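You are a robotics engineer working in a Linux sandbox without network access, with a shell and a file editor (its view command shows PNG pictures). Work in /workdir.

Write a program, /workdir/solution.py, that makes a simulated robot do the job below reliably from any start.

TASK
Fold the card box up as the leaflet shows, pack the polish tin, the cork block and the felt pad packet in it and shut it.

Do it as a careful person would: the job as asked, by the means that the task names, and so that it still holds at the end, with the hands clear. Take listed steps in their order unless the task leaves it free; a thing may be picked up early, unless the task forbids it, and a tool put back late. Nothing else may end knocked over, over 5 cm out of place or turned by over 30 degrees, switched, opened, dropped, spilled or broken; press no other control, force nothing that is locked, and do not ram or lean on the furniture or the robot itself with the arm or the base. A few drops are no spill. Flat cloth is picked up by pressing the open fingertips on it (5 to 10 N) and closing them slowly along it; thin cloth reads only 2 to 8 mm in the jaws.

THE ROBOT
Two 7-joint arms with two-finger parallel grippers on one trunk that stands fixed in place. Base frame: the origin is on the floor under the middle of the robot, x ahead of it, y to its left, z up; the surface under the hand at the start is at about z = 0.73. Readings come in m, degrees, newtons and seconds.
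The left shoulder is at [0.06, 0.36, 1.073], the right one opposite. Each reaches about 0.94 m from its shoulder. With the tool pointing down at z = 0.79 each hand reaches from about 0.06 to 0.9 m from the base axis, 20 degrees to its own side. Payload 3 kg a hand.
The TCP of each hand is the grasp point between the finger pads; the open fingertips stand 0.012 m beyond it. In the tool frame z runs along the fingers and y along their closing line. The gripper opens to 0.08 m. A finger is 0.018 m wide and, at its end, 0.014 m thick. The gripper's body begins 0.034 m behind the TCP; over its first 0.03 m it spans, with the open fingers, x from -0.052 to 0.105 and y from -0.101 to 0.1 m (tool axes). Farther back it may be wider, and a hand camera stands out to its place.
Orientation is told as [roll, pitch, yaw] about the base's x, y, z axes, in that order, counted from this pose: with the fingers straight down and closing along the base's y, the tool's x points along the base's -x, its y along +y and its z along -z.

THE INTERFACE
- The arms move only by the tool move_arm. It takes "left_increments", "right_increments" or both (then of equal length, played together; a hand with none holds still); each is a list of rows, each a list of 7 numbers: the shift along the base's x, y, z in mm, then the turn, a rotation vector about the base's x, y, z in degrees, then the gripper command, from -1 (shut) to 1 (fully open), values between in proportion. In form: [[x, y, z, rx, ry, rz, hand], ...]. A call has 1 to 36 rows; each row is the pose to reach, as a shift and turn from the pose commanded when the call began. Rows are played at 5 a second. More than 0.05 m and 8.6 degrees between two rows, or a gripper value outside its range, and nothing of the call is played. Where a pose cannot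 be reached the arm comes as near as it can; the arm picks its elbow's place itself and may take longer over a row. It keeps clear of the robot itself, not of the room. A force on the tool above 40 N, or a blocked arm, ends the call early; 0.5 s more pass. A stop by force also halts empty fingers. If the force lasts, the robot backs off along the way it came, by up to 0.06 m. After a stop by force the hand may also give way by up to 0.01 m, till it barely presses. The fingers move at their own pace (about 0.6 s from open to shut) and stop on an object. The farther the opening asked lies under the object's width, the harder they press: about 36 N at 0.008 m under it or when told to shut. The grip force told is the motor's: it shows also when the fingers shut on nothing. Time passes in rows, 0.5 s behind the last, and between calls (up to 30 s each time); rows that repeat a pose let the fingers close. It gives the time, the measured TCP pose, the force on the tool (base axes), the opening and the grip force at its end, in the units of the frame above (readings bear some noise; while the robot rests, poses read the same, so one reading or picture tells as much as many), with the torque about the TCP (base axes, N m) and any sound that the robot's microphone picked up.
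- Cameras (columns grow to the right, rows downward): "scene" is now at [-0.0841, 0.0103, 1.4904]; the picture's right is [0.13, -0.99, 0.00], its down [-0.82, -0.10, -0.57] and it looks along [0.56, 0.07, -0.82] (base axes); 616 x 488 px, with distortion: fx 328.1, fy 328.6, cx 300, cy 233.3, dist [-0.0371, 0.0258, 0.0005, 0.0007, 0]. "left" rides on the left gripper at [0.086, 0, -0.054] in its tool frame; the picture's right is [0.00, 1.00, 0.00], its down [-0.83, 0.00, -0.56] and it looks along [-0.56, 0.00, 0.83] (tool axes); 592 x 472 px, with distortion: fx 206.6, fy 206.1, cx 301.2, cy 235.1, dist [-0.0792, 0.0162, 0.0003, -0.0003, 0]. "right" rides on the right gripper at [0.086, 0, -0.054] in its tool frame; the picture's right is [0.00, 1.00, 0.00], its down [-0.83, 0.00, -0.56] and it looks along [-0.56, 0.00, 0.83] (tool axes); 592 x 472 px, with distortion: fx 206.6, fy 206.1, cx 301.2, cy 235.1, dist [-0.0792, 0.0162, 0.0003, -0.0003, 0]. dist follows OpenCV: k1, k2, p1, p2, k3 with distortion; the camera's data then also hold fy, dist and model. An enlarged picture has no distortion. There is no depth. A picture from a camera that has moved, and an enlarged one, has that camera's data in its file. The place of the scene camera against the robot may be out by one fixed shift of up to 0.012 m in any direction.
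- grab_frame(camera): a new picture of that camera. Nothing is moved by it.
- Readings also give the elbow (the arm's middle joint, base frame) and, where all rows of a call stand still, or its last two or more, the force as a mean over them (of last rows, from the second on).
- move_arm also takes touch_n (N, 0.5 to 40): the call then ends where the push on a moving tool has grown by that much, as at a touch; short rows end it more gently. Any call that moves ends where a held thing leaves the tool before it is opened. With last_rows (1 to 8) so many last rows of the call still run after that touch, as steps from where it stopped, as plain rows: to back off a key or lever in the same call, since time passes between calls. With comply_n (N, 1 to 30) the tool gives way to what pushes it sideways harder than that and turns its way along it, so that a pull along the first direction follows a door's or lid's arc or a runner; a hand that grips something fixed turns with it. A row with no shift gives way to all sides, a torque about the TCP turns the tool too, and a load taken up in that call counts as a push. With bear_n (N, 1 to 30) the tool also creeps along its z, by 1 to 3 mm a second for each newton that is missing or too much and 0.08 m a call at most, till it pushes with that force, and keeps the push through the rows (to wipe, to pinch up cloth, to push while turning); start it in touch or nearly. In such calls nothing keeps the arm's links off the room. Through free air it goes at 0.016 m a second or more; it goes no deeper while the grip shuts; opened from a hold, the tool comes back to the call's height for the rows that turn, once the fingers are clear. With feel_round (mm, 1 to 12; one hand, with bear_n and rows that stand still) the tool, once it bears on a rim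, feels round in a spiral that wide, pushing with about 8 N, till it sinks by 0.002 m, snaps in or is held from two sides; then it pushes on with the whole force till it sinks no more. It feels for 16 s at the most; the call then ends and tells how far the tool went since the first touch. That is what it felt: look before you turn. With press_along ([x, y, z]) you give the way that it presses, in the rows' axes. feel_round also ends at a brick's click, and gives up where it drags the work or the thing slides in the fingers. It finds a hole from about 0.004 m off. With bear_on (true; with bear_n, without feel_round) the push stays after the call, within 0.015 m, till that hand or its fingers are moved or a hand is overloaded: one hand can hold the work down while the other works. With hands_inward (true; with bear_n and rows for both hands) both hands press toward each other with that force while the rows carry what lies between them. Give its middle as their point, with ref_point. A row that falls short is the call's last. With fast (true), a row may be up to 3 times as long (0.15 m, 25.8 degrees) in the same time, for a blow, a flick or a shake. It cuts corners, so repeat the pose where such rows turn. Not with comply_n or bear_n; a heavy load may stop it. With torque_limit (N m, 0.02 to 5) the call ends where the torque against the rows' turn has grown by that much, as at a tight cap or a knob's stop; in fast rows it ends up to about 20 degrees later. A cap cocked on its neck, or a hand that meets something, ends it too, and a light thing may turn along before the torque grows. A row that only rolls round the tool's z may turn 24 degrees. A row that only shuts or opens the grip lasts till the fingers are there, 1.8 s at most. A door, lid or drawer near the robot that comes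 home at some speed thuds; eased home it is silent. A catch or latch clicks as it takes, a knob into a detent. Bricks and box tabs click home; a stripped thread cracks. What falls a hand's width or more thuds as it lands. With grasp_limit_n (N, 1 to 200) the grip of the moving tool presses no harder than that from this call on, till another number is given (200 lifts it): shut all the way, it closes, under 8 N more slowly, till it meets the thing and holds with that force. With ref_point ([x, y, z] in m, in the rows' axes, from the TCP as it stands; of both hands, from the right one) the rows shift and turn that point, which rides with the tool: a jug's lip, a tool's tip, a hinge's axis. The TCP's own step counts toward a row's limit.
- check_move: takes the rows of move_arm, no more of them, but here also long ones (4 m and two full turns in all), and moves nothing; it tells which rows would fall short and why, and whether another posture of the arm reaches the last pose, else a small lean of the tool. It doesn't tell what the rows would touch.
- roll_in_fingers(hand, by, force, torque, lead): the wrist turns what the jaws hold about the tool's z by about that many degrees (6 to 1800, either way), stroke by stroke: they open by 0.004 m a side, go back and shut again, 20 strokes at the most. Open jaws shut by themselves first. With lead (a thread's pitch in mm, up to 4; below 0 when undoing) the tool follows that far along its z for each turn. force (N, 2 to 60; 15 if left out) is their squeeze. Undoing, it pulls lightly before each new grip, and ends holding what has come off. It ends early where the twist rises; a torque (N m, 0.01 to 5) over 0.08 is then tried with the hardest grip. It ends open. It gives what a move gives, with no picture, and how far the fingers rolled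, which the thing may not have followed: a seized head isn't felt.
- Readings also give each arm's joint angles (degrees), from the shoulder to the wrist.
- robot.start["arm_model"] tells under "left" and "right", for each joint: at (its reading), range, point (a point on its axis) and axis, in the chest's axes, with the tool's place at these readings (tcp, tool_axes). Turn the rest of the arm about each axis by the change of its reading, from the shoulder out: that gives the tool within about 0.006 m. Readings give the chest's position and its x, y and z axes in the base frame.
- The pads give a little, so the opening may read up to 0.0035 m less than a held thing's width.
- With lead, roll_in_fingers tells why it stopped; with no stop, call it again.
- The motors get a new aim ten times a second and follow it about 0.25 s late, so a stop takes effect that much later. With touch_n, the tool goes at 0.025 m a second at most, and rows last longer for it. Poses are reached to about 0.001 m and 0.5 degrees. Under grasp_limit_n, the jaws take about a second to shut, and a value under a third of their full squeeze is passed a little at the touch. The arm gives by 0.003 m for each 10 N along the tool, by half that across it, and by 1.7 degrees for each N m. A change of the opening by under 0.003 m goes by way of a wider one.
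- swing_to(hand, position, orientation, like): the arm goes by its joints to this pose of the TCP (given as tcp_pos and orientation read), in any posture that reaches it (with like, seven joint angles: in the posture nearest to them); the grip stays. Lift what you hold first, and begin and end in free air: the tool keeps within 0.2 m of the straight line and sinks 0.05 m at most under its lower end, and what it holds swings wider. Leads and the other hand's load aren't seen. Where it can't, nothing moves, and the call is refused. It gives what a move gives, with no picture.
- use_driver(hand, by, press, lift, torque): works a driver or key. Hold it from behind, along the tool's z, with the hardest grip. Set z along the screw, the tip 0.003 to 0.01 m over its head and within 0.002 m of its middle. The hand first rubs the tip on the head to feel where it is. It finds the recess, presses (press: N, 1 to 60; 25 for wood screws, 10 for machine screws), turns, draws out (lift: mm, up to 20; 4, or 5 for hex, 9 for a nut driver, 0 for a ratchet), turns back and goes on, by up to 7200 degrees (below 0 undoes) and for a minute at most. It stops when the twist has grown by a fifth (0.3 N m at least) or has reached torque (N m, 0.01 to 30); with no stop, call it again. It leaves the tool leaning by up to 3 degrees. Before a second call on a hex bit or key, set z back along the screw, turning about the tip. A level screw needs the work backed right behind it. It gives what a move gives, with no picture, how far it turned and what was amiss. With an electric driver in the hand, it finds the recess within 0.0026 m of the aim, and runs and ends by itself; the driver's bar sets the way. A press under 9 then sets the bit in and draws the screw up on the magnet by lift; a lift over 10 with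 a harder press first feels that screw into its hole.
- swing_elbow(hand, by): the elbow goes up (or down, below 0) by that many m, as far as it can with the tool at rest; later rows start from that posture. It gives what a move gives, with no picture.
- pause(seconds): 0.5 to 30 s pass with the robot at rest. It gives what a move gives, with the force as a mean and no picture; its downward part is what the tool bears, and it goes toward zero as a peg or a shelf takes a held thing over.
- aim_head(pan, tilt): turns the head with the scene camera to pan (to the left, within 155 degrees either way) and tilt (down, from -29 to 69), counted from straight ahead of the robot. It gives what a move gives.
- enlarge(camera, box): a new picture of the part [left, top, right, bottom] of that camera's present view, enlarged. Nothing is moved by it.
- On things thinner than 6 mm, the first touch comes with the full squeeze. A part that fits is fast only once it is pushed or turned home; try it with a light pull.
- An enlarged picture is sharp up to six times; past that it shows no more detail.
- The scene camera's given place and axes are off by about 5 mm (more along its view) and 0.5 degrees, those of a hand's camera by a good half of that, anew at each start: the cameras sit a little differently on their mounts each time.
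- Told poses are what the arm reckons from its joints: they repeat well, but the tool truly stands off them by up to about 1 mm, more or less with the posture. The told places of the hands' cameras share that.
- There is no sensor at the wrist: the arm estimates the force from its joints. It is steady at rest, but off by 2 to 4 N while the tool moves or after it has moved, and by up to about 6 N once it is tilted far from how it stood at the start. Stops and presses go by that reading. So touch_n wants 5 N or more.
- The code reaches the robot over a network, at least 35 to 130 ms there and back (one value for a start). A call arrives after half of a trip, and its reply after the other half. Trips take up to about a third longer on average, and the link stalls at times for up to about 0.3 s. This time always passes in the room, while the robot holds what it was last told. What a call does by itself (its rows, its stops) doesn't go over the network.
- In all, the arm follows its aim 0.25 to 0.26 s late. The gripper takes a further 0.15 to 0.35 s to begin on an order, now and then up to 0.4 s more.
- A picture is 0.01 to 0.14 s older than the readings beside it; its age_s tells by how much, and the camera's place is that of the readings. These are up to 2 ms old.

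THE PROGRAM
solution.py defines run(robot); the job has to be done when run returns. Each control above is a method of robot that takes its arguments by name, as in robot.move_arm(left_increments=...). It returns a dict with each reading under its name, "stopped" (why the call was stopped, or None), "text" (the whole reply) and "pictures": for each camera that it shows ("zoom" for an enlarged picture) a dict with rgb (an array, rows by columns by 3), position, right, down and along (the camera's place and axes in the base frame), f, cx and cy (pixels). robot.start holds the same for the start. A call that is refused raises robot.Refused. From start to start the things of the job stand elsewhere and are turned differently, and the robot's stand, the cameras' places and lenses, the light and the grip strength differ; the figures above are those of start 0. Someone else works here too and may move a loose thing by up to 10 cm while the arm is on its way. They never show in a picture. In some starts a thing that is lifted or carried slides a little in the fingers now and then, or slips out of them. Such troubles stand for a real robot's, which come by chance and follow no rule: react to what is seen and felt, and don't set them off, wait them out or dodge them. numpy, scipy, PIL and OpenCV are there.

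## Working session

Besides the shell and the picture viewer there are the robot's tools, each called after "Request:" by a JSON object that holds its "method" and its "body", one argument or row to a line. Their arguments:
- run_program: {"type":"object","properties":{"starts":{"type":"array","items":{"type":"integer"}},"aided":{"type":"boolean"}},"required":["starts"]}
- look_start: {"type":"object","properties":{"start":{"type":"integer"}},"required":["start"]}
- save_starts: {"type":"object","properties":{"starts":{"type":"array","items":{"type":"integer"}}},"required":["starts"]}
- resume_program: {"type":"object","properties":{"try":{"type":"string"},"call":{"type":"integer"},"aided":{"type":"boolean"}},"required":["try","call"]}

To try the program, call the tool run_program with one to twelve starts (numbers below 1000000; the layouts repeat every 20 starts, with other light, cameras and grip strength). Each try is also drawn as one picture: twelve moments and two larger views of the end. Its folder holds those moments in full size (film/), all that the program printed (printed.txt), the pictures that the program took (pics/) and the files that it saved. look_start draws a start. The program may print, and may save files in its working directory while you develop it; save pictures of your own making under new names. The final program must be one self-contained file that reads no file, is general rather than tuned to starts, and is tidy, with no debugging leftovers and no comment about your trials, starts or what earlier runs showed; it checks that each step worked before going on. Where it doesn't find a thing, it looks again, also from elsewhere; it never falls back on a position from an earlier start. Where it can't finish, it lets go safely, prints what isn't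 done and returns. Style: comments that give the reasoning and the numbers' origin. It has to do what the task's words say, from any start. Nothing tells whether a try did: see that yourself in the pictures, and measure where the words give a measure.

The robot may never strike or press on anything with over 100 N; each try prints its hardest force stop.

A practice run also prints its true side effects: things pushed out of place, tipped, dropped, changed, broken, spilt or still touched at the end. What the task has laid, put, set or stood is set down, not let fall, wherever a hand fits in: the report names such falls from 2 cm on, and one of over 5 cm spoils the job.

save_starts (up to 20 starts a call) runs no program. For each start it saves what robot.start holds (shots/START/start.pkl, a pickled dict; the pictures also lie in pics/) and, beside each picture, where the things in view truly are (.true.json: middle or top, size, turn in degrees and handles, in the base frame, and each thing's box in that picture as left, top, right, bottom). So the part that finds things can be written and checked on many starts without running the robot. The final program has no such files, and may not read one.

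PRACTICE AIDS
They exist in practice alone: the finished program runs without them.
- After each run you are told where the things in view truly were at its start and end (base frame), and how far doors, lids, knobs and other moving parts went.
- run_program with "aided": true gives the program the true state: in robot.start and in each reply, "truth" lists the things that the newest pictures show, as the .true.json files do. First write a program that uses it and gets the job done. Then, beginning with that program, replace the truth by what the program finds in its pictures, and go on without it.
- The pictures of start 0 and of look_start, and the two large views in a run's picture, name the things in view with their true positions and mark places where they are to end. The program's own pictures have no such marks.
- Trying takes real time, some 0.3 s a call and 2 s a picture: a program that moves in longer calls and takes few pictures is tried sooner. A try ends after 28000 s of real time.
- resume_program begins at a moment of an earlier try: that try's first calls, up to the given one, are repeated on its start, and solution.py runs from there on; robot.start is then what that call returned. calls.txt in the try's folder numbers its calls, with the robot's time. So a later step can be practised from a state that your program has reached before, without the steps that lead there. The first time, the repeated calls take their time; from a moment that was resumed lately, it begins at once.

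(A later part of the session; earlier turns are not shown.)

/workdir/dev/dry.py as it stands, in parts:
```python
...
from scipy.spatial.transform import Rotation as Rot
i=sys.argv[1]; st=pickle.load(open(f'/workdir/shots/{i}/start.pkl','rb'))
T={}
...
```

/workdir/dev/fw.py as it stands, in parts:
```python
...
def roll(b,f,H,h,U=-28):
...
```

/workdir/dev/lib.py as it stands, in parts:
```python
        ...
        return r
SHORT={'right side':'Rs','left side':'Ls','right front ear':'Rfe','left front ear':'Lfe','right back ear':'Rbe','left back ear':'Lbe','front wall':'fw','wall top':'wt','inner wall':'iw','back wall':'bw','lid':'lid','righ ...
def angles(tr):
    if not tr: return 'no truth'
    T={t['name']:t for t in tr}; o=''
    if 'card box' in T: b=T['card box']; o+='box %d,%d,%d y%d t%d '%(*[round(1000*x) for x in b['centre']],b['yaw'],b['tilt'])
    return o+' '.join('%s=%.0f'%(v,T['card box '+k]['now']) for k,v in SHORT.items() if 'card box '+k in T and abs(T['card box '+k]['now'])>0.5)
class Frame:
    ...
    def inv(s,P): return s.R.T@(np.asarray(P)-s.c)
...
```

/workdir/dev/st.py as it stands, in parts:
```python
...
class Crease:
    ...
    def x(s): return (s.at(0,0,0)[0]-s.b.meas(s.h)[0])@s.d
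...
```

View /workdir/tmp/m.png

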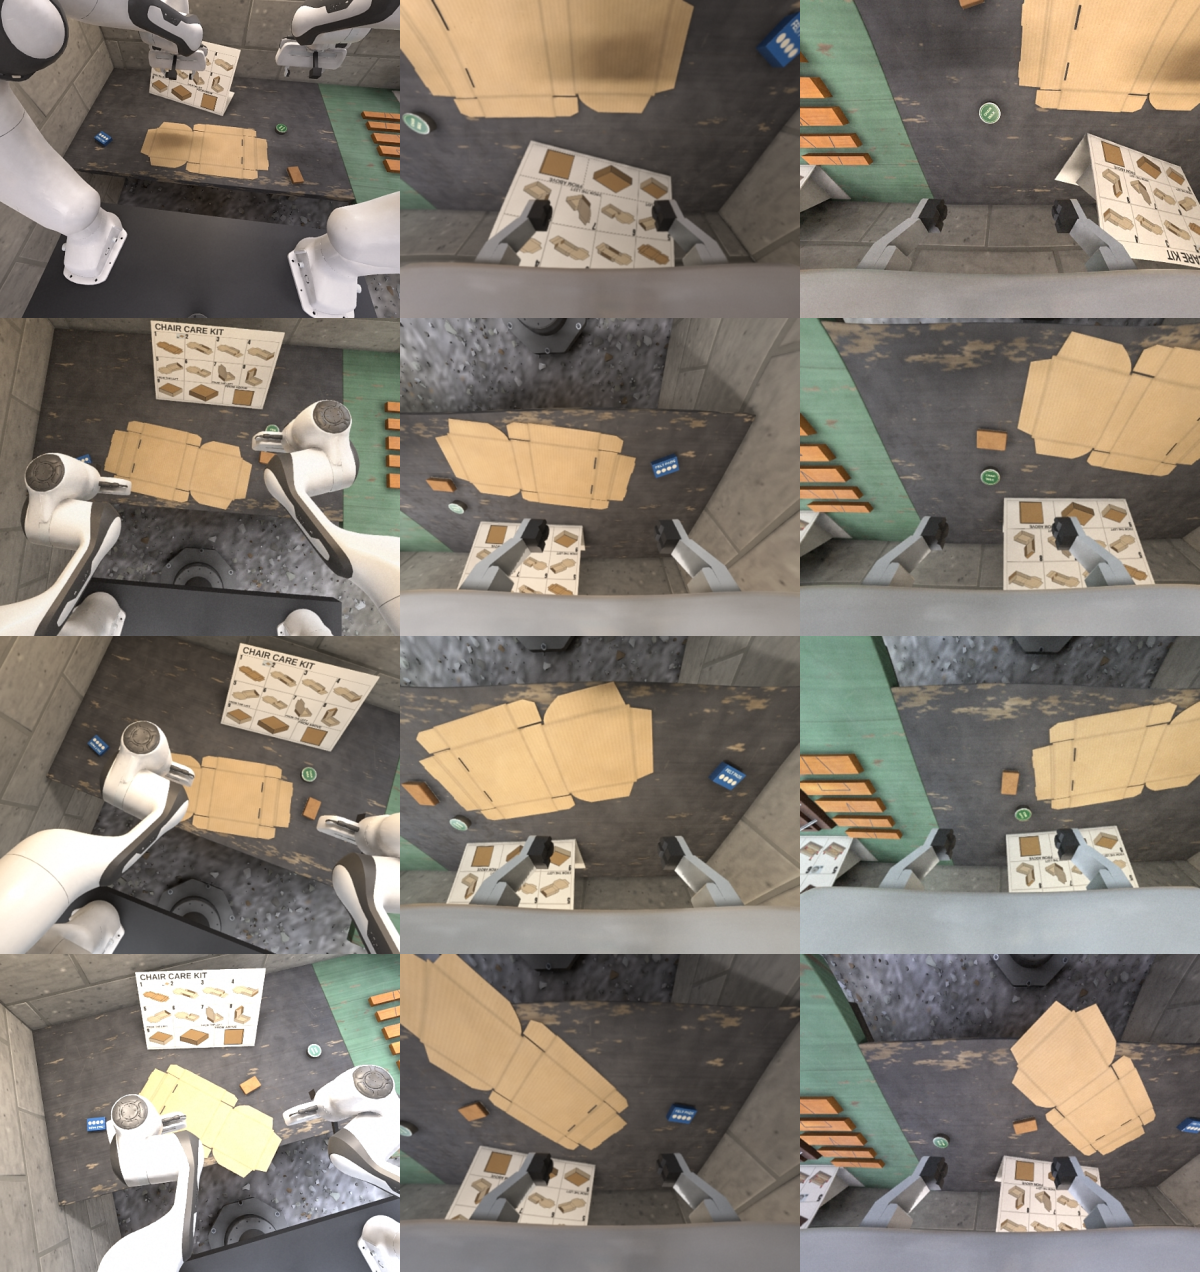

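```bash
cd /workdir
cat > tmp/col.py <<'E'
import pickle,numpy as np,cv2,json
np.set_printoptions(precision=2,suppress=True,linewidth=200)
def proj(p,P):
    q=P-p['position']; z=q@p['along']; a=q@p['right']/z; b=q@p['down']/z
    r2=a*a+b*b; k=1+p['dist'][0]*r2+p['dist'][1]*r2*r2
    return a*k*p['f']+p['cx'], b*k*p['fy']+p['cy']
for i in range(20):
    d=pickle.load(open(f'shots/{i}/start.pkl','rb'))
    T={}
    for c in ('scene','left','right'):
        for t in json.load(open(f'shots/{i}/pics/000_{c}.true.json'))['things']: T[t['name']]=t
    for c in ('left','right'):
        p=d['pictures'][c]; o=f'{i:2d}{c[0]} '
        im=p['rgb'].astype(float)
        for n,r in (('card box',.05),('cork block',.014),('polish tin',.018),('felt pad packet',.016),('T',.02)):
            if n=='T': C=np.array(T['card box']['centre'])+[.19,0,0]
            elif n not in T: o+=' '*22; continue
            else: C=np.array(T[n]['centre']); C[2]=T[n]['foot_top_z'][1]
            g=np.mgrid[-1:1:9j,-1:1:9j].reshape(2,-1).T*r; x,y=proj(p,C+np.c_[g,g[:,0]*0])
            ok=(x>0)&(x<590)&(y>0)&(y<285)
            if ok.sum()<40: o+=' '*22; continue
            m=np.median(im[y[ok].round().astype(int),x[ok].round().astype(int)],0); s=m.sum()
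            o+='%s %3d rb%+.2f rg%+.2f|'%(n[:3],s/3,(m[0]-m[2])/s,(m[0]-m[1])/s)
        print(o)
    
for i in range(20):
    T={}
    for c in ('scene','left','right'):
        for t in json.load(open(f'shots/{i}/pics/000_{c}.true.json'))['things']: T[t['name']]=t
    print(i,*['%s %d,%d,%d |'%(n[:4],T[n]['centre'][0]*1000,T[n]['centre'][1]*1000,T[n]['yaw']) for n in ('card box','leaflet','cork block','polish tin','felt pad packet') if n in T], [n for n in T if not n.startswith('card') and n not in('leaflet','cork block','polish tin','felt pad packet')] if i<2 else '')
E
python3 tmp/col.py
```

```text
 0l car 183 rb+0.16 rg+0.07|                      pol 152 rb-0.02 rg-0.06|fel 112 rb-0.06 rg-0.03|T  86 rb+0.03 rg+0.02|
 0r car 202 rb+0.17 rg+0.08|                      pol 141 rb+0.04 rg-0.04|                      T  94 rb+0.05 rg+0.03|
 1l car 183 rb+0.18 rg+0.08|cor 154 rb+0.22 rg+0.12|pol 205 rb+0.00 rg-0.03|fel 121 rb-0.13 rg-0.06|                      
 1r car 169 rb+0.17 rg+0.08|cor 144 rb+0.22 rg+0.11|pol 104 rb+0.02 rg-0.10|                      T  77 rb+0.06 rg+0.03|
 2l car 198 rb+0.16 rg+0.07|cor 153 rb+0.22 rg+0.11|pol 184 rb-0.01 rg-0.05|fel 128 rb-0.12 rg-0.06|                      
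 2r car 191 rb+0.15 rg+0.06|cor 152 rb+0.21 rg+0.10|pol 115 rb+0.02 rg-0.10|                      T  90 rb+0.03 rg+0.01|
 3l car 166 rb+0.16 rg+0.07|cor 134 rb+0.22 rg+0.12|                      fel 119 rb-0.11 rg-0.06|                      
 3r car 198 rb+0.15 rg+0.07|cor 159 rb+0.21 rg+0.11|pol 146 rb-0.03 rg-0.06|fel 155 rb-0.11 rg-0.05|                      
 4l car 174 rb+0.14 rg+0.06|cor 139 rb+0.19 rg+0.10|pol 236 rb-0.03 rg-0.02|fel  95 rb-0.27 rg-0.11|T 179 rb+0.02 rg+0.01|
 4r car 194 rb+0.16 rg+0.07|cor 149 rb+0.21 rg+0.11|pol  89 rb-0.02 rg-0.17|                      T 202 rb+0.04 rg+0.02|
 5l car 161 rb+0.17 rg+0.08|cor 122 rb+0.24 rg+0.13|                      fel  85 rb-0.26 rg-0.12|T  78 rb+0.05 rg+0.03|
 5r car 184 rb+0.17 rg+0.07|cor 144 rb+0.23 rg+0.12|pol  80 rb-0.01 rg-0.16|                      T  86 rb+0.05 rg+0.03|
 6l car 196 rb+0.16 rg+0.06|                                                                  T  98 rb+0.10 rg+0.07|
 6r car 179 rb+0.14 rg+0.05|cor 115 rb+0.20 rg+0.10|pol  76 rb-0.06 rg-0.20|                      T 146 rb+0.01 rg-0.00|
 7l car 188 rb+0.14 rg+0.05|cor 144 rb+0.19 rg+0.10|pol 117 rb-0.01 rg-0.11|fel 130 rb-0.15 rg-0.07|T  86 rb+0.01 rg+0.00|
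 7r car 180 rb+0.15 rg+0.07|cor 139 rb+0.21 rg+0.11|pol 172 rb+0.02 rg-0.02|                      T  79 rb+0.03 rg+0.03|
 8l car 199 rb+0.17 rg+0.08|                                            fel 122 rb-0.15 rg-0.06|T 100 rb+0.04 rg+0.03|
 8r car 216 rb+0.14 rg+0.04|cor 164 rb+0.22 rg+0.11|pol  94 rb-0.01 rg-0.17|                      T 102 rb+0.05 rg+0.02|
 9l car 170 rb+0.17 rg+0.07|cor 131 rb+0.23 rg+0.11|                      fel  80 rb-0.21 rg-0.09|T  82 rb+0.04 rg+0.02|
 9r car 173 rb+0.19 rg+0.08|cor 128 rb+0.24 rg+0.12|pol  99 rb-0.00 rg-0.11|                      T  75 rb+0.07 rg+0.04|
10l car 188 rb+0.18 rg+0.08|                                            fel 109 rb-0.21 rg-0.07|T  96 rb+0.07 rg+0.06|
10r car 177 rb+0.17 rg+0.08|cor 140 rb+0.23 rg+0.12|pol 202 rb-0.02 rg-0.03|                                            
11l car 180 rb+0.16 rg+0.06|                                            fel 100 rb-0.27 rg-0.12|T  84 rb+0.02 rg+0.01|
11r car 157 rb+0.16 rg+0.06|cor 116 rb+0.21 rg+0.11|pol  76 rb-0.03 rg-0.17|                      T  68 rb+0.04 rg+0.02|
12l car 200 rb+0.17 rg+0.08|                      pol 161 rb-0.01 rg-0.04|fel 125 rb-0.10 rg-0.05|T 100 rb+0.06 rg+0.04|
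12r car 173 rb+0.15 rg+0.07|cor 110 rb+0.23 rg+0.12|pol 115 rb+0.00 rg-0.08|                      T  82 rb+0.06 rg+0.04|
13l car 169 rb+0.19 rg+0.10|cor 137 rb+0.23 rg+0.13|                      fel 111 rb-0.09 rg-0.04|T  80 rb+0.07 rg+0.05|
13r car 177 rb+0.14 rg+0.05|cor 141 rb+0.19 rg+0.09|pol 113 rb-0.04 rg-0.12|                      T  82 rb+0.03 rg+0.02|
14l car 158 rb+0.18 rg+0.09|cor 129 rb+0.24 rg+0.13|pol 101 rb+0.02 rg-0.07|fel  87 rb-0.17 rg-0.06|T  73 rb+0.05 rg+0.04|
14r car 166 rb+0.16 rg+0.08|cor 133 rb+0.22 rg+0.12|pol 190 rb+0.04 rg+0.00|                      T  73 rb+0.04 rg+0.03|
15l car 174 rb+0.15 rg+0.07|cor 144 rb+0.21 rg+0.11|pol 117 rb+0.00 rg-0.09|                                            
15r car 167 rb+0.16 rg+0.07|cor 136 rb+0.22 rg+0.11|pol 158 rb+0.03 rg-0.03|                                            
16l car 181 rb+0.14 rg+0.06|                      pol 151 rb+0.00 rg-0.04|fel 136 rb-0.15 rg-0.07|                      
16r car 202 rb+0.14 rg+0.06|cor 150 rb+0.21 rg+0.11|pol 134 rb+0.00 rg-0.07|                      T 100 rb+0.03 rg+0.02|
17l car 182 rb+0.16 rg+0.07|cor 137 rb+0.22 rg+0.11|                      fel 116 rb-0.15 rg-0.06|T  86 rb+0.04 rg+0.02|
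17r car 186 rb+0.17 rg+0.08|cor 143 rb+0.23 rg+0.12|pol  77 rb-0.00 rg-0.15|                      T  82 rb+0.06 rg+0.04|
18l car 167 rb+0.17 rg+0.08|cor 129 rb+0.24 rg+0.13|                      fel  90 rb-0.29 rg-0.13|T 183 rb+0.07 rg+0.03|
18r car 180 rb+0.14 rg+0.05|cor 140 rb+0.20 rg+0.10|pol 117 rb-0.01 rg-0.10|                      T 185 rb+0.03 rg+0.01|
19l car 185 rb+0.18 rg+0.09|                      pol 159 rb+0.01 rg-0.03|fel 129 rb-0.11 rg-0.05|T  90 rb+0.07 rg+0.04|
19r car 184 rb+0.15 rg+0.06|cor 107 rb+0.22 rg+0.12|pol 236 rb-0.00 rg-0.00|                      T  83 rb+0.05 rg+0.03|
0 card 466,-38,-1 | leaf 818,144,-107 | cork 368,-333,13 | poli 607,-302,137 | felt 453,500,62 | []
1 card 619,207,172 | cork 659,-213,84 | poli 764,-220,79 | felt 587,492,114 | []
2 card 624,66,12 | cork 675,-195,176 | poli 788,-149,-154 | felt 622,607,67 | 
3 card 663,166,136 | cork 691,-82,-74 | poli 759,-364,7 | felt 696,508,81 | 
4 card 484,-104,14 | cork 416,-376,-132 | poli 305,-280,47 | felt 428,382,178 | 
5 card 418,-78,10 | leaf 769,60,-86 | cork 675,-256,-119 | poli 473,-332,-46 | felt 550,378,74 | 
6 card 549,36,-175 | leaf 823,77,-70 | cork 441,-440,-145 | poli 398,-281,103 | felt 419,342,-155 | 
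7 card 607,-49,12 | cork 620,-426,32 | poli 553,-336,38 | felt 653,343,-75 | 
8 card 583,-83,-11 | leaf 860,164,-73 | cork 392,-180,84 | poli 458,-388,-171 | felt 630,411,-66 | 
9 card 615,16,-3 | cork 689,-266,-52 | poli 522,-345,100 | felt 489,360,45 | 
10 card 698,-103,28 | cork 519,-258,85 | poli 643,-447,-117 | felt 642,358,-94 | 
11 card 567,-139,-10 | cork 409,-342,37 | poli 474,-445,-56 | felt 510,328,123 | 
12 card 444,16,-28 | cork 362,-335,-143 | poli 578,-310,-164 | felt 538,483,-113 | 
13 card 551,177,-46 | cork 620,-238,-67 | poli 500,-187,-35 | felt 574,555,-102 | 
14 card 585,-96,18 | cork 601,-500,160 | poli 547,-355,42 | felt 622,309,10 | 
15 card 655,-27,-2 | cork 659,-299,-94 | poli 492,-199,37 | felt 797,466,-39 | 
16 card 634,-103,35 | cork 742,-363,-115 | poli 512,-365,27 | felt 676,331,121 | 
17 card 530,-98,20 | cork 584,-385,122 | poli 411,-440,-147 | felt 566,355,58 | 
18 card 617,-29,1 | leaf 875,50,-80 | cork 659,-320,30 | poli 541,-353,129 | felt 550,424,58 | 
19 card 491,88,11 | cork 423,-269,8 | poli 547,-174,-131 | felt 666,395,-17 | 
```

```bash
cd /workdir; cat > dev/p1.py <<'E'
"""Fold a flat card blank into a box, pack three things in it and shut it.

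Lengths are in mm, angles in degrees and forces in N. Folding is written in the box's own
frame: the origin is on the table under the middle of the base, v points to the lid, u
across it away from the robot, z up. If the lid lies to the right, that frame is a mirror
image and the hands swap their parts.

Every step looks with the hand cameras, acts, looks again and is repeated if it did not take.
"""
import cv2
import numpy as np
from scipy.spatial import cKDTree
from scipy.spatial.transform import Rotation


class Trouble(Exception):
    """A move or a step went wrong; the step may be tried again."""


class GiveUp(Exception):
    """The job cannot be finished."""


# ---------------------------------------------------------------------------- geometry

TABLE_Z = 730.0                  # as given; each hand feels its own exact figure later
U, V, Z = np.eye(3)
DOWN = np.diag([-1.0, 1, -1])    # the tool's axes at roll = pitch = yaw = 0


def sin(angle):
    return np.sin(np.radians(angle))


def cos(angle):
    return np.cos(np.radians(angle))


def vec(*numbers):
    return np.array(numbers, float)


def turn(rotation_vector):
    return cv2.Rodrigues(np.radians(np.asarray(rotation_vector, float)))[0]


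def rotation_between(first, second):
    return Rotation.from_matrix(second @ first.T).as_rotvec(degrees=True)


def attitude(yaw=0, lean=0):
    """Tool axes: turned about the vertical by yaw, then its top leaning toward +v."""
    return turn(-lean * U) @ turn(yaw * Z) @ DOWN


class Frame:
    """A frame on the table, with u turned by yaw from the base's x; mirror = -1 flips v."""

    def __init__(self, x=0, y=0, yaw=0, mirror=1):
        self.x, self.y, self.yaw, self.mirror = x, y, yaw, mirror
        self.origin = vec(x, y, TABLE_Z)
        self.flip = np.diag([1.0, mirror, 1])
        self.axes = turn(yaw * Z) @ self.flip

    def to_base(self, points):
        return np.asarray(points) @ self.axes.T + self.origin

    def from_base(self, points):
        return (np.asarray(points) - self.origin) @ self.axes

    def moved(self, dx, dy, dyaw):
        return Frame(self.x + dx, self.y + dy, self.yaw + dyaw, self.mirror)


ROOM = Frame()


# ---------------------------------------------------------------------------- the robot

TIP = 12.3         # how far the fingertips stand beyond the TCP
TIP_CORNERS = np.array([[x, y, TIP] for x in (-9, 9) for y in (-14, 14)])    # fingers shut
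STIFFNESS = vec(3.3, 3.3, 2.6)    # N/mm of a fingertip on card: the arm's give and the card's
OPEN = 80


def skin(xs, ys, zs, spacing=7):
    """Points on the faces of a block."""
    grid = np.stack(np.meshgrid(*[np.linspace(a, b, int((b - a) / spacing) + 2)
                                  for a, b in (xs, ys, zs)], indexing='ij'), -1)
    outside = np.ones(grid.shape[:3], bool)
    outside[1:-1, 1:-1, 1:-1] = False
    return grid[outside]


def hand_shape():
    """One finger and the rest of the hand as points in tool axes (given sizes and pictures)."""
    root = skin((-10.5, 10.5), (0, 26), (-36, -6))
    root[:, 1] *= np.interp(root[:, 2], [-24, -6], [1, 14 / 26])
    palm = skin((-31, 31), (-102, 102), (-112, -36), 9)
    palm[:, 0] *= np.interp(palm[:, 2], [-112, -60, -36], [1, 0.9, 0.7])
    camera = skin((-16, 16), (-16, 16), (-16, 16)) @ turn(34 * V) + [88, 0, -68]
    wrist = [[47 * cos(a), 47 * sin(a), z] for a in range(0, 360, 15) for z in range(-300, -110, 15)]
    return (np.vstack([skin((-9, 9), (0, 14), (-6, TIP)), root]),
            np.vstack([palm, camera, wrist, skin((30, 80), (-6, 6), (-105, -75)),
                       skin((-52, -30), (-16, 16), (-86, -44))]))


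FINGER, HAND_BODY = hand_shape()


def hand_points(position, axes, opening):
    finger = FINGER + opening / 2 * V
    return np.vstack([finger, finger * [1, -1, 1], HAND_BODY]) @ axes.T + position


class Arm:
    """Kinematics and rough shape of one arm, in the base frame."""

    def __init__(self, name, start):
        model = start['arm_model'][name]
        chest, axes = 1000 * np.array(start['chest position']), np.array(start['chest axes'])
        self.side = 1 if name == 'left' else -1
        self.rest, self.range = np.array(model['at']), np.array(model['range'])
        self.points = 1000 * np.array(model['point']) @ axes + chest
        self.axes = np.array(model['axis']) @ axes
        self.tcp = 1000 * np.array(model['tcp']) @ axes + chest
        self.tool = (np.array(model['tool_axes']) @ axes).T

    def forward(self, joints):
        """The tool's position and axes, and a point and the direction of each joint's axis."""
        rotation, shift, points, axes = np.eye(3), np.zeros(3), [], []
        for point, axis, change in zip(self.points, self.axes, joints - self.rest):
            points.append(rotation @ point + shift)
            axes.append(rotation @ axis)
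            step = turn(axes[-1] * change)
            rotation, shift = step @ rotation, step @ (shift - points[-1]) + points[-1]
        return rotation @ self.tcp + shift, rotation @ self.tool, np.array(points), np.array(axes)

    def solve(self, position, tool, swivel):
        """Elbow-up joint angles with the third joint at swivel, or None if there are none."""
        way = position - self.points[0]
        heading = -self.side * np.degrees(np.arctan2(way[1], way[0]))
        yaw = self.side * np.degrees(np.arctan2(-tool[0, 1], tool[1, 1]))
        joints = vec(heading - swivel, 30, swivel, 110, 0, 40, yaw + heading)
        free = [0, 1, 3, 4, 5, 6]
        for _ in range(40):
            tcp, now, points, axes = self.forward(joints)
            error = np.r_[(position - tcp) / 1000, np.radians(rotation_between(now, tool))]
            if abs(error).max() < 5e-4:
                middle = self.range[6].mean()
                joints[6] = (joints[6] - middle + 180) % 360 + middle - 180
                return joints if self.slack(joints) > 0 else None
            jacobian = np.vstack([np.cross(axes, tcp - points).T / 1000, axes.T])[:, free]
            step = np.linalg.solve(jacobian.T @ jacobian + 1e-4 * np.eye(6), jacobian.T @ error)
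            joints[free] += np.degrees(step) * min(1, 0.3 / abs(step).max())
        return None

    def slack(self, joints):
        return min((joints - self.range[:, 0]).min(), (self.range[:, 1] - joints).min())

    def balls(self, joints):
        """Rows of x, y, z, radius that cover the arm from the shoulder to the wrist."""
        _, tool, p, a = self.forward(joints)
        upper = a[2] * np.sign(a[2] @ (p[2] - p[1]))
        fore = a[4] * np.sign(a[4] @ (p[4] - p[3]))
        links = [(p[1] - 60 * a[1], p[1] + 60 * a[1], 60),
                 (p[2] - 220 * upper, p[2] - 70 * upper, 60),
                 (p[3] - 60 * a[3], p[3] + 60 * a[3], 62),
                 (p[4] - 310 * fore, p[4] - 210 * fore, 60),
                 (p[4] - 200 * fore + 70 * a[5], p[4] - 50 * fore + 85 * a[5], 38),
                 (p[4] - 10 * a[5], p[4] + 80 * a[5], 52),
                 (p[6] - 45 * tool[:, 2], p[6] + 70 * tool[:, 2], 46)]
        return np.vstack([np.c_[np.linspace(one, other, 5), np.full(5, radius)]
                          for one, other, radius in links])


class Hand:
    """One hand. Poses are (position, tool axes[, opening]) in the frame it works in."""

    def __init__(self, bot, name):
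        self.bot, self.name = bot, name
        self.arm = Arm(name, bot.robot.start)
        self.frame = ROOM
        self.table_error = 0.0         # the height at which this hand feels the table
        self.mount = np.zeros(6)       # shift and turn of its camera from the told place
        self.card_colour = None        # the card as its camera shows it
        self.zero = np.zeros(3)        # the force reading in free air
        self.opening = min(OPEN, self.width)
        self.sync()

    def reading(self, name):
        return np.array(self.bot.reply[f'{self.name}_{name}'], float)

    @property
    def width(self):
        return 1000 * float(self.reading('grip_width'))

    @property
    def joints(self):
        return self.reading('joint angles')

    @property
    def force(self):
        return (self.reading('ft_force') - self.zero) @ self.frame.axes

    @property
    def position(self):
        return self.frame.from_base(self.measured()[0]) - self.table_error * Z

    @property
    def aim(self):
        """The commanded pose."""
        position, tool = self.target
        return (self.frame.from_base(position) - self.table_error * Z,
                self.frame.axes.T @ tool @ self.frame.flip)

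    def measured(self):
        tool = Rotation.from_euler('xyz', self.reading('orientation'), degrees=True).as_matrix()
        return 1000 * self.reading('tcp_pos'), tool @ DOWN

    def in_base(self, pose):
        return (self.frame.to_base(pose[0]) + self.table_error * Z,
                self.frame.axes @ pose[1] @ self.frame.flip)

    def points(self):
        return hand_points(*self.measured(), self.width)

    def sync(self):
        self.target = self.measured()

    def tare(self):
        """In free air: count forces, and further moves, from what is read now."""
        self.zero = self.reading('ft_force')
        self.sync()

    def go(self, *poses, **options):
        return self.bot.move({self: poses}, **options)

    def shift(self, *shifts, **options):
        position, tool = self.aim
        return self.go(*[(position + shift, tool) for shift in shifts], **options)

    def grip(self, opening, **options):
        """Five rows: the fingers take up to 0.75 s to begin and 0.6 s to travel."""
        return self.go(*[(*self.aim, opening)] * 5, **options)

    def rise(self, height):
        position, tool = self.aim
        if position[2] < height - 1:
            self.go((vec(*position[:2], height), tool))

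    def swing(self, pose, swivel=0):
        """Go through free air by the joints, so that the posture is known at the end.

        Rows let the elbow drift until the forearms meet or a joint runs out.
        """
        position, tool = self.in_base(pose)
        joints = self.arm.solve(position, tool, swivel)
        if joints is None:
            raise Trouble(f'the {self.name} hand cannot reach {position.round()}')
        orientation = Rotation.from_matrix(tool @ DOWN).as_euler('xyz', degrees=True)
        self.bot.call('swing_to', hand=self.name, position=(position / 1000).tolist(),
                      orientation=orientation.tolist(), like=joints.tolist())
        self.sync()
        if np.linalg.norm(self.target[0] - position) > 8:
            raise Trouble(f'the {self.name} arm stopped on its way: {self.bot.reply["stopped"]}')

    def bear(self, load):
        """Correct the aim until the force on the tool is load."""
        for _ in range(3):
            missing = load - self.force
            if abs(missing).max() < 2.5:
                break
            self.shift(np.clip(-missing / STIFFNESS, -6, 6), step=3)


class Bot:
    """The robot: turns paths into rows and keeps the newest readings."""

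    def __init__(self, robot):
        self.robot, self.reply = robot, robot.start
        self.left, self.right = Hand(self, 'left'), Hand(self, 'right')
        self.hands = (self.left, self.right)

    def other(self, hand):
        return self.right if hand is self.left else self.left

    def call(self, control, **arguments):
        try:
            self.reply = getattr(self.robot, control)(**arguments)
        except self.robot.Refused as refusal:
            raise Trouble(f'{control} was refused: {refusal}') from None
        return self.reply

    def wait(self, seconds):
        self.call('pause', seconds=seconds)

    def move(self, paths, step=30, **options):
        """Take the hands through their poses together, by at most step mm and 7 degrees a row.

        Returns False if a touch that was asked for ended the move.
        """
        rows = {hand: [(*hand.target, hand.opening)] for hand in paths}
        for poses in zip(*paths.values()):
            legs = []
            for hand, pose in zip(paths, poses):
                start, tool, opening = rows[hand][-1]
                end, end_tool = hand.in_base(pose)
                legs.append((start, end - start, tool, rotation_between(tool, end_tool),
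                             pose[2] if len(pose) > 2 else opening))
            count = max(max(np.linalg.norm(leg[1]) / step, np.linalg.norm(leg[3]) / 7) for leg in legs)
            count = max(1, int(np.ceil(count - 1e-6)))
            for hand, (start, shift, tool, rotation, opening) in zip(paths, legs):
                rows[hand] += [(start + part * shift, turn(part * rotation) @ tool, opening)
                               for part in np.arange(1, count + 1) / count]
        self.keep_hands_apart(rows)
        for first in range(1, len(rows[next(iter(rows))]), 36):
            if not self.play({hand: rows[hand][first:first + 36] for hand in rows}, options):
                return False
        return True

    def play(self, rows, options):
        increments = {f'{hand.name}_increments': [
            [*(position - hand.target[0]).tolist(), *rotation_between(hand.target[1], tool).tolist(),
             float(opening / 40 - 1)] for position, tool, opening in rows[hand]] for hand in rows}
        reply = self.call('move_arm', **increments, **options)
        short = 'out of reach' in reply['text']
        for hand in rows:
            hand.target, hand.opening = rows[hand][-1][:2], rows[hand][-1][2]
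            if reply['stopped'] or short:
                hand.sync()
        if short or (reply['stopped'] and 'touch_n' not in options):
            raise Trouble(reply['stopped'] or 'a pose was out of reach')
        return not reply['stopped']

    def keep_hands_apart(self, rows):
        """The robot keeps its arms apart by itself, but not the hands."""
        count = len(rows[next(iter(rows))])
        for row in range(count - 1, 0, -2):
            one, other = [hand_points(*rows[hand][row]) if hand in rows else hand.points()
                          for hand in self.hands]
            if cKDTree(one).query(other, distance_upper_bound=5)[0].min() < 3:
                raise Trouble('the hands would meet')
E
cat > dev/p2.py <<'E'


# ---------------------------------------------------------------------------- pictures

class View:
    """One picture of a hand camera, without the parts that show the robot."""

    def __init__(self, hand, picture=None):
        if picture is None:
            picture = hand.bot.robot.grab_frame(camera=hand.name)['pictures'][hand.name]
        self.hand = hand
        self.rgb = cv2.GaussianBlur(picture['rgb'].astype(np.float32), (0, 0), 0.7)
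        self.told_place = 1000 * np.array(picture['position'])
        self.told_axes = np.array([picture['right'], picture['down'], picture['along']]).T
        self.focal = vec(picture['f'], picture.get('fy', picture['f']))
        self.centre = vec(picture['cx'], picture['cy'])
        self.lens = np.array(picture.get('dist', np.zeros(5)), float)
        # Red less blue is about 85 on card and under 25 on the table, paper and robot.
        self.warmth = self.rgb[..., 0] - self.rgb[..., 2]
        self.clear = self.robot_mask() == 0

    def camera(self, mount=None):
        mount = self.hand.mount if mount is None else mount
        return self.told_place + self.told_axes @ mount[:3], self.told_axes @ turn(mount[3:])

    def project(self, points, mount=None):
        """Pixels of base-frame points; what is beside or behind the camera lands far outside."""
        place, axes = self.camera(mount)
        seen = (points - place) @ axes
        flat = seen[..., :2] / np.maximum(seen[..., 2:], 1)
        x, y = flat[..., 0], flat[..., 1]
        square = np.minimum(x * x + y * y, 4.5)    # the picture's corners lie within this
        k1, k2, p1, p2 = self.lens[:4]
        gain = 1 + k1 * square + k2 * square ** 2
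        skew = np.stack([2 * p1 * x * y + p2 * (square + 2 * x * x),
                         2 * p2 * x * y + p1 * (square + 2 * y * y)], -1)
        bent = flat * gain[..., None] + np.clip(skew, -0.01, 0.01)
        return np.clip(bent * self.focal + self.centre, -5000, 5000)

    def on_level(self, pixels, height):
        """Where the rays of these pixels meet the level that far over the table."""
        matrix = np.array([[self.focal[0], 0, self.centre[0]], [0, self.focal[1], self.centre[1]], Z])
        flat = cv2.undistortPoints(np.float64(pixels).reshape(-1, 1, 2), matrix, self.lens)[:, 0]
        place, axes = self.camera()
        rays = np.c_[flat, np.ones(len(flat))] @ axes.T
        return place + rays * ((TABLE_Z + height - place[2]) / np.minimum(rays[:, 2:], -0.05))

    def sample(self, image, pixels):
        """Values of an image of this view at a table of pixels; 0 outside the picture."""
        return cv2.remap(np.asarray(image, np.float32), np.float32(pixels), None, cv2.INTER_LINEAR)

    def paint(self, mask, points):
        """Fill the outline of a convex body."""
        hull = cv2.convexHull(np.int32(np.round(8 * self.project(points))))
        cv2.fillConvexPoly(mask, hull, 1, shift=3)

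    def robot_mask(self):
        bot, mask = self.hand.bot, np.zeros(self.warmth.shape, np.uint8)
        place, axes = self.camera()
        position, tool = self.hand.measured()
        for side in (1, -1):
            self.paint(mask, ((FINGER + self.hand.width / 2 * V) * [1, side, 1]) @ tool.T + position)
        mask[int(self.centre[1] + 0.66 * self.focal[1]):] = 1    # the palm begins 34 degrees down
        balls = np.vstack([hand.arm.balls(hand.joints) for hand in bot.hands])
        others = bot.other(self.hand).points()[::3]
        ring = np.array([[cos(a), sin(a)] for a in range(0, 360, 30)])
        for *middle, radius in np.vstack([balls + [0, 0, 0, 12], np.c_[others, np.full(len(others), 13)]]):
            way = middle - place
            far = np.linalg.norm(way)
            if way @ axes[:, 2] > max(0.35 * far, radius):
                across = np.linalg.svd(way[None])[2][1:]
                self.paint(mask, middle + ring @ across * radius * far / np.sqrt(far ** 2 - radius ** 2))
        mask[[0, -1]] = mask[:, [0, -1]] = 1
        return cv2.dilate(mask, np.ones((7, 7), np.uint8))

    def tints(self):
        """Log ratios red/blue and red/green, and the brightness, each against the card's."""
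        ratio = (self.rgb + 3) / (self.hand.card_colour + 3)
        return np.log(ratio[..., 0] / ratio[..., 2]), np.log(ratio[..., 0] / ratio[..., 1]), ratio.mean(-1)

    def card(self):
        """Pixels of the card's colour, lit or shaded."""
        red, green, blue = np.moveaxis(self.rgb + 3, -1, 0)
        return (self.warmth > 0.105 * (red + green + blue)) & (red > green) & (red > 50)


CELL = 5    # of the map of the table
MAP = np.stack(np.meshgrid(np.arange(150.0, 1050, CELL), np.arange(-850.0, 900, CELL), [TABLE_Z],
                           indexing='ij'), -1)[:, :, 0]


def table_map(views, test):
    """For each cell the share of the views that see it in which test holds, and if any does."""
    votes, seen = np.zeros((2, *MAP.shape[:2]), np.float32)
    for view in views:
        pixels = view.project(MAP)
        clear = view.sample(view.clear, pixels) > 0.99
        votes += clear * view.sample(test(view), pixels)
        seen += clear
    return votes / np.maximum(seen, 1), seen > 0


# ---------------------------------------------------------------------------- the box

# Sizes of the blank, measured in pictures of it. The card is 3 thick and bends about its middle.
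CARD = 3.0
SIDE_U, WALL_V, LID_V, FLAP_V, WING_U = 86.5, 91.6, 139.6, 312.5, 82.0
EAR_V, WALL_HEIGHT = 88.3, 48.0
RIM_V, RIM_Z = -88.0, 53.0    # the top of the rolled front wall


def panels():
    """Name: (parent, point of the crease, its axis, outline when flat); parents come first."""
    def both(*half):
        return list(half) + [(-u, v) for u, v in reversed(half)]

    table = {'base': (None, (0, WALL_V), -U, both((SIDE_U, -WALL_V), (SIDE_U, WALL_V))),
             'front wall': ('base', (0, -WALL_V), -U, both((88, -WALL_V), (88, -139.7))),
             'wall top': ('front wall', (0, -139.7), -U, both((86, -139.7), (86, -146.5))),
             'inner wall': ('wall top', (0, -146.5), -U, both((84, -146.5), (81, -192.5))),
             'back wall': ('base', (0, WALL_V), U, both((87, WALL_V), (87, LID_V))),
             'lid': ('back wall', (0, LID_V), U, both((WING_U, LID_V), (WING_U, FLAP_V))),
             'flap': ('lid', (0, FLAP_V), U, both((77, FLAP_V), (65.5, 352)))}
    for s, name in ((1, 'far'), (-1, 'near')):
        for part, parent, crease, axis, outline in (
                ('side', 'base', (SIDE_U, 0), -s * V,
                 [(SIDE_U, -EAR_V), (135, -EAR_V), (135, EAR_V), (SIDE_U, EAR_V)]),
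                ('front ear', name + ' side', (0, -EAR_V), -U,
                 [(89.5, -EAR_V), (89.5, -148.5), (122, -148.5), (132.5, -128), (132.5, -EAR_V)]),
                ('back ear', name + ' side', (0, EAR_V), U,
                 [(89.5, EAR_V), (89.5, 142.5), (122, 142.5), (132.5, 123), (132.5, EAR_V)]),
                ('wing', 'lid', (WING_U, 0), -s * V,
                 [(WING_U, 145), (90, 146.5), (98.5, 152), (106.5, 161), (114.5, 173.5), (122, 189),
                  (122, 290), (WING_U, 304)]),
                ('tab', 'inner wall', (0, -192.5), -U,
                 [(31, -192.5), (31, -195.5), (64, -195.5), (64, -192.5)])):
            table[f'{name} {part}'] = (parent, (s * crease[0], crease[1]), axis,
                                       [(s * u, v) for u, v in outline])
    return {name: (parent, vec(*crease, CARD / 2), axis, np.c_[outline, np.zeros(len(outline))])
            for name, (parent, crease, axis, outline) in table.items()}


PANELS = panels()


def rim_samples(spacing=5):
    """Points round every panel, away from its corners: panel number, place, direction."""
    rows = []
    for number, (_, _, _, outline) in enumerate(PANELS.values()):
        for one, other in zip(outline, np.roll(outline, -1, 0)):
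            length = np.linalg.norm(other - one)
            count = int((length - 4) / spacing)
            for along in length / 2 + spacing * (np.arange(count) - (count - 1) / 2):
                rows.append((number, one + (other - one) * along / length, (other - one) / length))
    return [np.array(column) for column in zip(*rows)]


RIM_PANEL, RIM_POINT, RIM_WAY = rim_samples()


class Box:
    """Where the box is and how far each panel is folded ('base': rocked back on its back crease)."""

    def __init__(self, frame, angles=None):
        self.frame, self.angles = frame, dict.fromkeys(PANELS, 0.0) | (angles or {})

    def changed(self, angles):
        return Box(self.frame, self.angles | angles)

    def placings(self):
        """For each panel the rotation and shift from the flat blank to the base frame."""
        placed = {None: (self.frame.axes, self.frame.origin)}
        for name, (parent, crease, axis, _) in PANELS.items():
            rotation, shift = placed[parent]
            fold = turn(axis * self.angles[name])
            placed[name] = (rotation @ fold, rotation @ (crease - fold @ crease) + shift)
        return [np.array(column) for column in zip(*[placed[name] for name in PANELS])]

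    def place(self, panel, points):
        rotations, shifts = self.placings()
        return np.einsum('nij,nj->ni', rotations[panel], points) + shifts[panel]

    def silhouette(self, view):
        mask = np.zeros(view.clear.shape, np.uint8)
        for (_, _, _, outline), rotation, shift in zip(PANELS.values(), *self.placings()):
            # Edges bend in the wide lens, so they are drawn in pieces.
            rim = np.linspace(outline, np.roll(outline, -1, 0), 6, axis=1).reshape(-1, 3)
            for lift in (0, CARD / 2, CARD):
                pixels = view.project((rim + lift * Z) @ rotation.T + shift)
                cv2.fillPoly(mask, [np.int32(np.round(8 * pixels))], 1, shift=3)
        return mask

    def edges(self, view, reach):
        """Find the card's outline within reach mm of where this model has it.

        Returns panel number and place of each sample, its normal in the picture and the pixel found.
        """
        mask = self.silhouette(view)
        under, over, ahead = [view.project(self.place(RIM_PANEL, RIM_POINT + shift))
                              for shift in (0, CARD * Z, RIM_WAY)]
        way = ahead - under
        scale = np.linalg.norm(way, axis=1, keepdims=True) + 1e-6
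        normal = way[:, ::-1] * [1, -1] / scale
        probe = view.sample(mask, (under + over)[:, None] / 2 + normal[:, None] * vec(-4, 4)[:, None])
        normal *= np.where(probe[:, 1:] > probe[:, :1], -1, 1)
        top = ((over - under) * normal).sum(1) > 0    # which face's rim is the outer one
        pixel = np.where(top[:, None], over, under)
        across = pixel[:, None] + normal[:, None] * vec(-4, -2, 2, 4)[:, None]
        keep = (np.all(view.sample(mask, across).round() == [1, 1, 0, 0], 1)
                & np.all(view.sample(view.clear, across) > 0.99, 1) & (scale[:, 0] > 0.2))
        panel, point = RIM_PANEL[keep], (RIM_POINT + top[:, None] * CARD * Z)[keep]
        pixel, normal = pixel[keep], normal[keep]
        if not len(panel):
            return panel, point, normal, pixel
        depth = np.linalg.norm(self.place(panel, point) - view.told_place, axis=1)
        span = np.clip(reach * view.focal[0] / depth, 2, 30)
        steps = np.arange(-33, 33.1, 0.5)
        line = pixel[:, None] + normal[:, None] * steps[:, None]
        along = normal[:, None, ::-1] * [1, -1]
        profile = np.mean([view.sample(view.warmth, line + k * along) for k in (-1, 0, 1)], 0)
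        drop = (profile[:, :-4] - profile[:, 4:]) * (view.sample(view.clear, line)[:, 2:-2] > 0.99)
        steps, rows = steps[2:-2], np.arange(len(panel))
        # A crease or a shadow is a step too, but only the outline has no card behind it.
        bare = view.sample(view.card(), line + 3 * normal[:, None])[:, 2:-2] < 0.5
        best = np.argmax(drop * bare * (abs(steps) <= span[:, None]), 1).clip(3, len(steps) - 4)
        near = best[:, None] + np.arange(-3, 4)
        weight = np.maximum(drop[rows[:, None], near] - 0.5 * drop[rows, best, None], 0) + 1e-6
        offset = (weight * steps[near]).sum(1) / weight.sum(1)
        good = (drop[rows, best] > 12) & bare[rows, best] & (abs(offset) <= span)
        return panel[good], point[good], normal[good], (pixel + normal * offset[:, None])[good]

    def fitted(self, views, names=(), reaches=(14, 8, 4, 2.5), calibrate=False):
        """This box moved, and the named panels turned, so that its outline fits the views.

        With calibrate, the cameras' places on the hands are fitted as well.
        """
        hands = [hand for hand in views[0].hand.bot.hands if calibrate]
        # How far each unknown may be off: the cameras by about 3 mm and 0.3 degrees.
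        spread = np.r_[20, 20, 5, np.full(len(names), 6), np.tile([3, 3, 3, 0.3, 0.3, 0.3], len(hands))]
        unknown = np.zeros(len(spread))

        def model(x):
            turned = {name: self.angles[name] + change for name, change in zip(names, x[3:])}
            return Box(self.frame.moved(*x[:3]), self.angles | turned)

        def mounts(x):
            return dict(zip(hands, x[3 + len(names):].reshape(-1, 6)))

        def misses(x, found):
            box = model(x)
            return np.concatenate([
                ((view.project(box.place(panel, point), mounts(x).get(view.hand)) - pixel) * normal).sum(1)
                for view, (panel, point, normal, pixel) in zip(views, found)])

        for reach in reaches:
            found = [model(unknown).edges(view, reach) for view in views]
            for _ in range(3):
                miss = misses(unknown, found)
                slope = np.array([misses(unknown + 0.01 * step, found) - miss
                                  for step in np.eye(len(unknown))]).T / 0.01
                weight = 1 / (1 + (miss / max(0.6, reach / 4)) ** 2)
                normal = slope.T * weight @ slope + np.diag(spread ** -2.0)
                unknown -= np.linalg.solve(normal, slope.T * weight @ miss + unknown / spread ** 2)
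            for hand, mount in mounts(unknown).items():
                hand.mount = mount.copy()
        box = model(unknown)
        box.support = int((abs(misses(unknown, found)) < 1).sum())    # samples that agree
        box.doubt = np.sqrt(np.diag(np.linalg.inv(normal)))
        return box

    def mismatch(self, views):
        """The number of pixels in which card is where this model has none, or the reverse."""
        return sum(int(((self.silhouette(view) > 0) != view.card())[view.clear].sum()) for view in views)


def find_blank(views):
    """The flat blank: its outline is tried on the table map in every direction, then fitted."""
    card, seen = table_map(views, View.card)
    half = 76    # cells: the blank reaches 360 mm from the middle of its base
    evidence = cv2.copyMakeBorder((2 * card - 1) * seen, *[half] * 4, cv2.BORDER_CONSTANT, value=0)
    best = (-np.inf,)
    for heading in range(0, 360, 3):
        shape = np.zeros((2 * half + 1,) * 2, np.float32)
        for _, _, _, outline in PANELS.values():
            cells = (outline @ turn(heading * Z).T)[:, 1::-1] / CELL + half
            cv2.fillPoly(shape, [np.int32(np.round(8 * cells))], 1, shift=3)
        pattern = 2 * shape - cv2.dilate(shape, np.ones((9, 9), np.uint8))
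        score = cv2.matchTemplate(np.float32(evidence), pattern, cv2.TM_CCORR) / shape.sum()
        best = max(best, (score.max(), heading, *np.unravel_index(score.argmax(), score.shape)))
    score, heading, row, column = best
    if score < 0.7:
        return None
    mirror = 1 if cos(heading) >= 0 else -1
    return Box(Frame(*MAP[row, column, :2], (heading + 90) % 180 - 90, mirror)).fitted(views)
E
cat > dev/vt.py <<'E'
# offline helpers: load the parts, fake a robot from a saved start
import sys,pickle,json,glob,time,numpy as np,cv2,types
np.set_printoptions(precision=1,suppress=True,linewidth=200)
src=''.join(open(f).read() for f in sorted(glob.glob('/workdir/dev/p[0-9].py')))
open('/workdir/tmp/prog.py','w').write(src); sys.path.insert(0,'/workdir/tmp')
import prog as S
def truth(i):
    T={}
    for c in ('scene','left','right'):
        for t in json.load(open(f'/workdir/shots/{i%20}/pics/000_{c}.true.json'))['things']: T[t['name']]=t
    return T
def shot(i):
    d=pickle.load(open(f'/workdir/shots/{i}/start.pkl','rb'))
    bot=S.Bot(types.SimpleNamespace(start=d))
    return bot,[S.View(h,d['pictures'][h.name]) for h in bot.hands]
def draw(v,box=None,sc=1):
    im=v.rgb.clip(0,255).astype('u1')[...,::-1].copy(); im[~v.clear]//=2
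    im=cv2.resize(im,None,fx=sc,fy=sc,interpolation=cv2.INTER_CUBIC)
    if box is not None:
        pn,pt,n,px=box.edges(v,3)
        for p in v.project(box.place(S.RIM_PANEL,S.RIM_POINT+[0,0,3])): cv2.circle(im,tuple(np.int32((p+.5)*sc)),0,(255,0,0),-1)
        for p in px: cv2.circle(im,tuple(np.int32((p+.5)*sc)),1 if sc>1 else 0,(0,0,255),-1)
    return im
def mont(ims,cols,sc=1,out='/workdir/tmp/m.png'):
    ims=[cv2.resize(i,None,fx=sc,fy=sc,interpolation=cv2.INTER_AREA) for i in ims]
    while len(ims)%cols: ims.append(ims[0]*0)
    cv2.imwrite(out,np.vstack([np.hstack(ims[i:i+cols]) for i in range(0,len(ims),cols)]))
E
cat > tmp/t1.py <<'E'
import sys; sys.path.insert(0,'dev')
from vt import *
ims=[]
for i in range(20):
    t=time.time(); bot,vs=shot(i); t1=time.time(); b=S.find_blank(vs); T=truth(i)['card box']
    if b is None: print(i,None); continue
    f=b.frame; print(i,np.array([f.x,f.y])-np.array(T['centre'][:2])*1000,round(f.yaw,1),f.mirror,T['yaw'],b.support,b.doubt,'%.2f %.2f'%(t1-t,time.time()-t1))
    if i in(2,8): ims+=[draw(v,b) for v in vs]
mont(ims,2)
E
python3 tmp/t1.py
```

```text
0 [ 2.1 -1.5] -1.2 1 -1.0 144 [0.2 0.2 0.1] 0.05 0.26
1 [ 1.  -4.4] -8.5 -1 172.0 323 [0.2 0.2 0. ] 0.02 0.26
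2 [-0.9  3.1] 11.6 1 12.0 269 [0.1 0.2 0. ] 0.02 0.26
3 [ 1.1 -2. ] -43.3 -1 136.0 207 [0.2 0.3 0.1] 0.02 0.25
4 [ 1.3 -1.3] 14.1 1 14.0 302 [0.1 0.3 0. ] 0.02 0.26
5 None
6 [-0.9 -2.8] 5.1 -1 -175.0 303 [0.1 0.2 0. ] 0.01 0.24
7 [-0.4 -5.5] 11.6 1 12.0 368 [0.1 0.2 0. ] 0.02 0.28
8 [ 1.8 -0.9] -11.0 1 -11.0 287 [0.2 0.2 0.1] 0.02 0.27
9 [-0.1 -3.3] -2.6 1 -3.0 366 [0.1 0.2 0. ] 0.03 0.29
10 [1.8 2.2] 28.8 1 28.0 301 [0.2 0.2 0. ] 0.02 0.28
11 [-4.3  0.6] -10.2 1 -10.0 322 [0.2 0.2 0.1] 0.02 0.28
12 [-1.1  1.7] -28.5 1 -28.0 237 [0.2 0.3 0.1] 0.02 0.25
13 [ 0.6 -2. ] -45.6 1 -46.0 245 [0.2 0.2 0.1] 0.02 0.25
14 [-0.4 -2.9] 17.6 1 18.0 369 [0.1 0.2 0. ] 0.02 0.28
15 [2.  0.8] -1.7 1 -2.0 279 [0.2 0.3 0.1] 0.02 0.28
16 [-3.3  0.3] 35.2 1 35.0 250 [0.2 0.3 0.1] 0.03 0.28
17 [-0.2  1.3] 20.5 1 20.0 132 [0.2 0.2 0.1] 0.02 0.27
18 [-5.9  3.2] 1.4 1 1.0 395 [0.1 0.2 0. ] 0.02 0.27
19 [ 1.1 -3.3] 11.3 1 11.0 176 [0.1 0.2 0. ] 0.02 0.27
```

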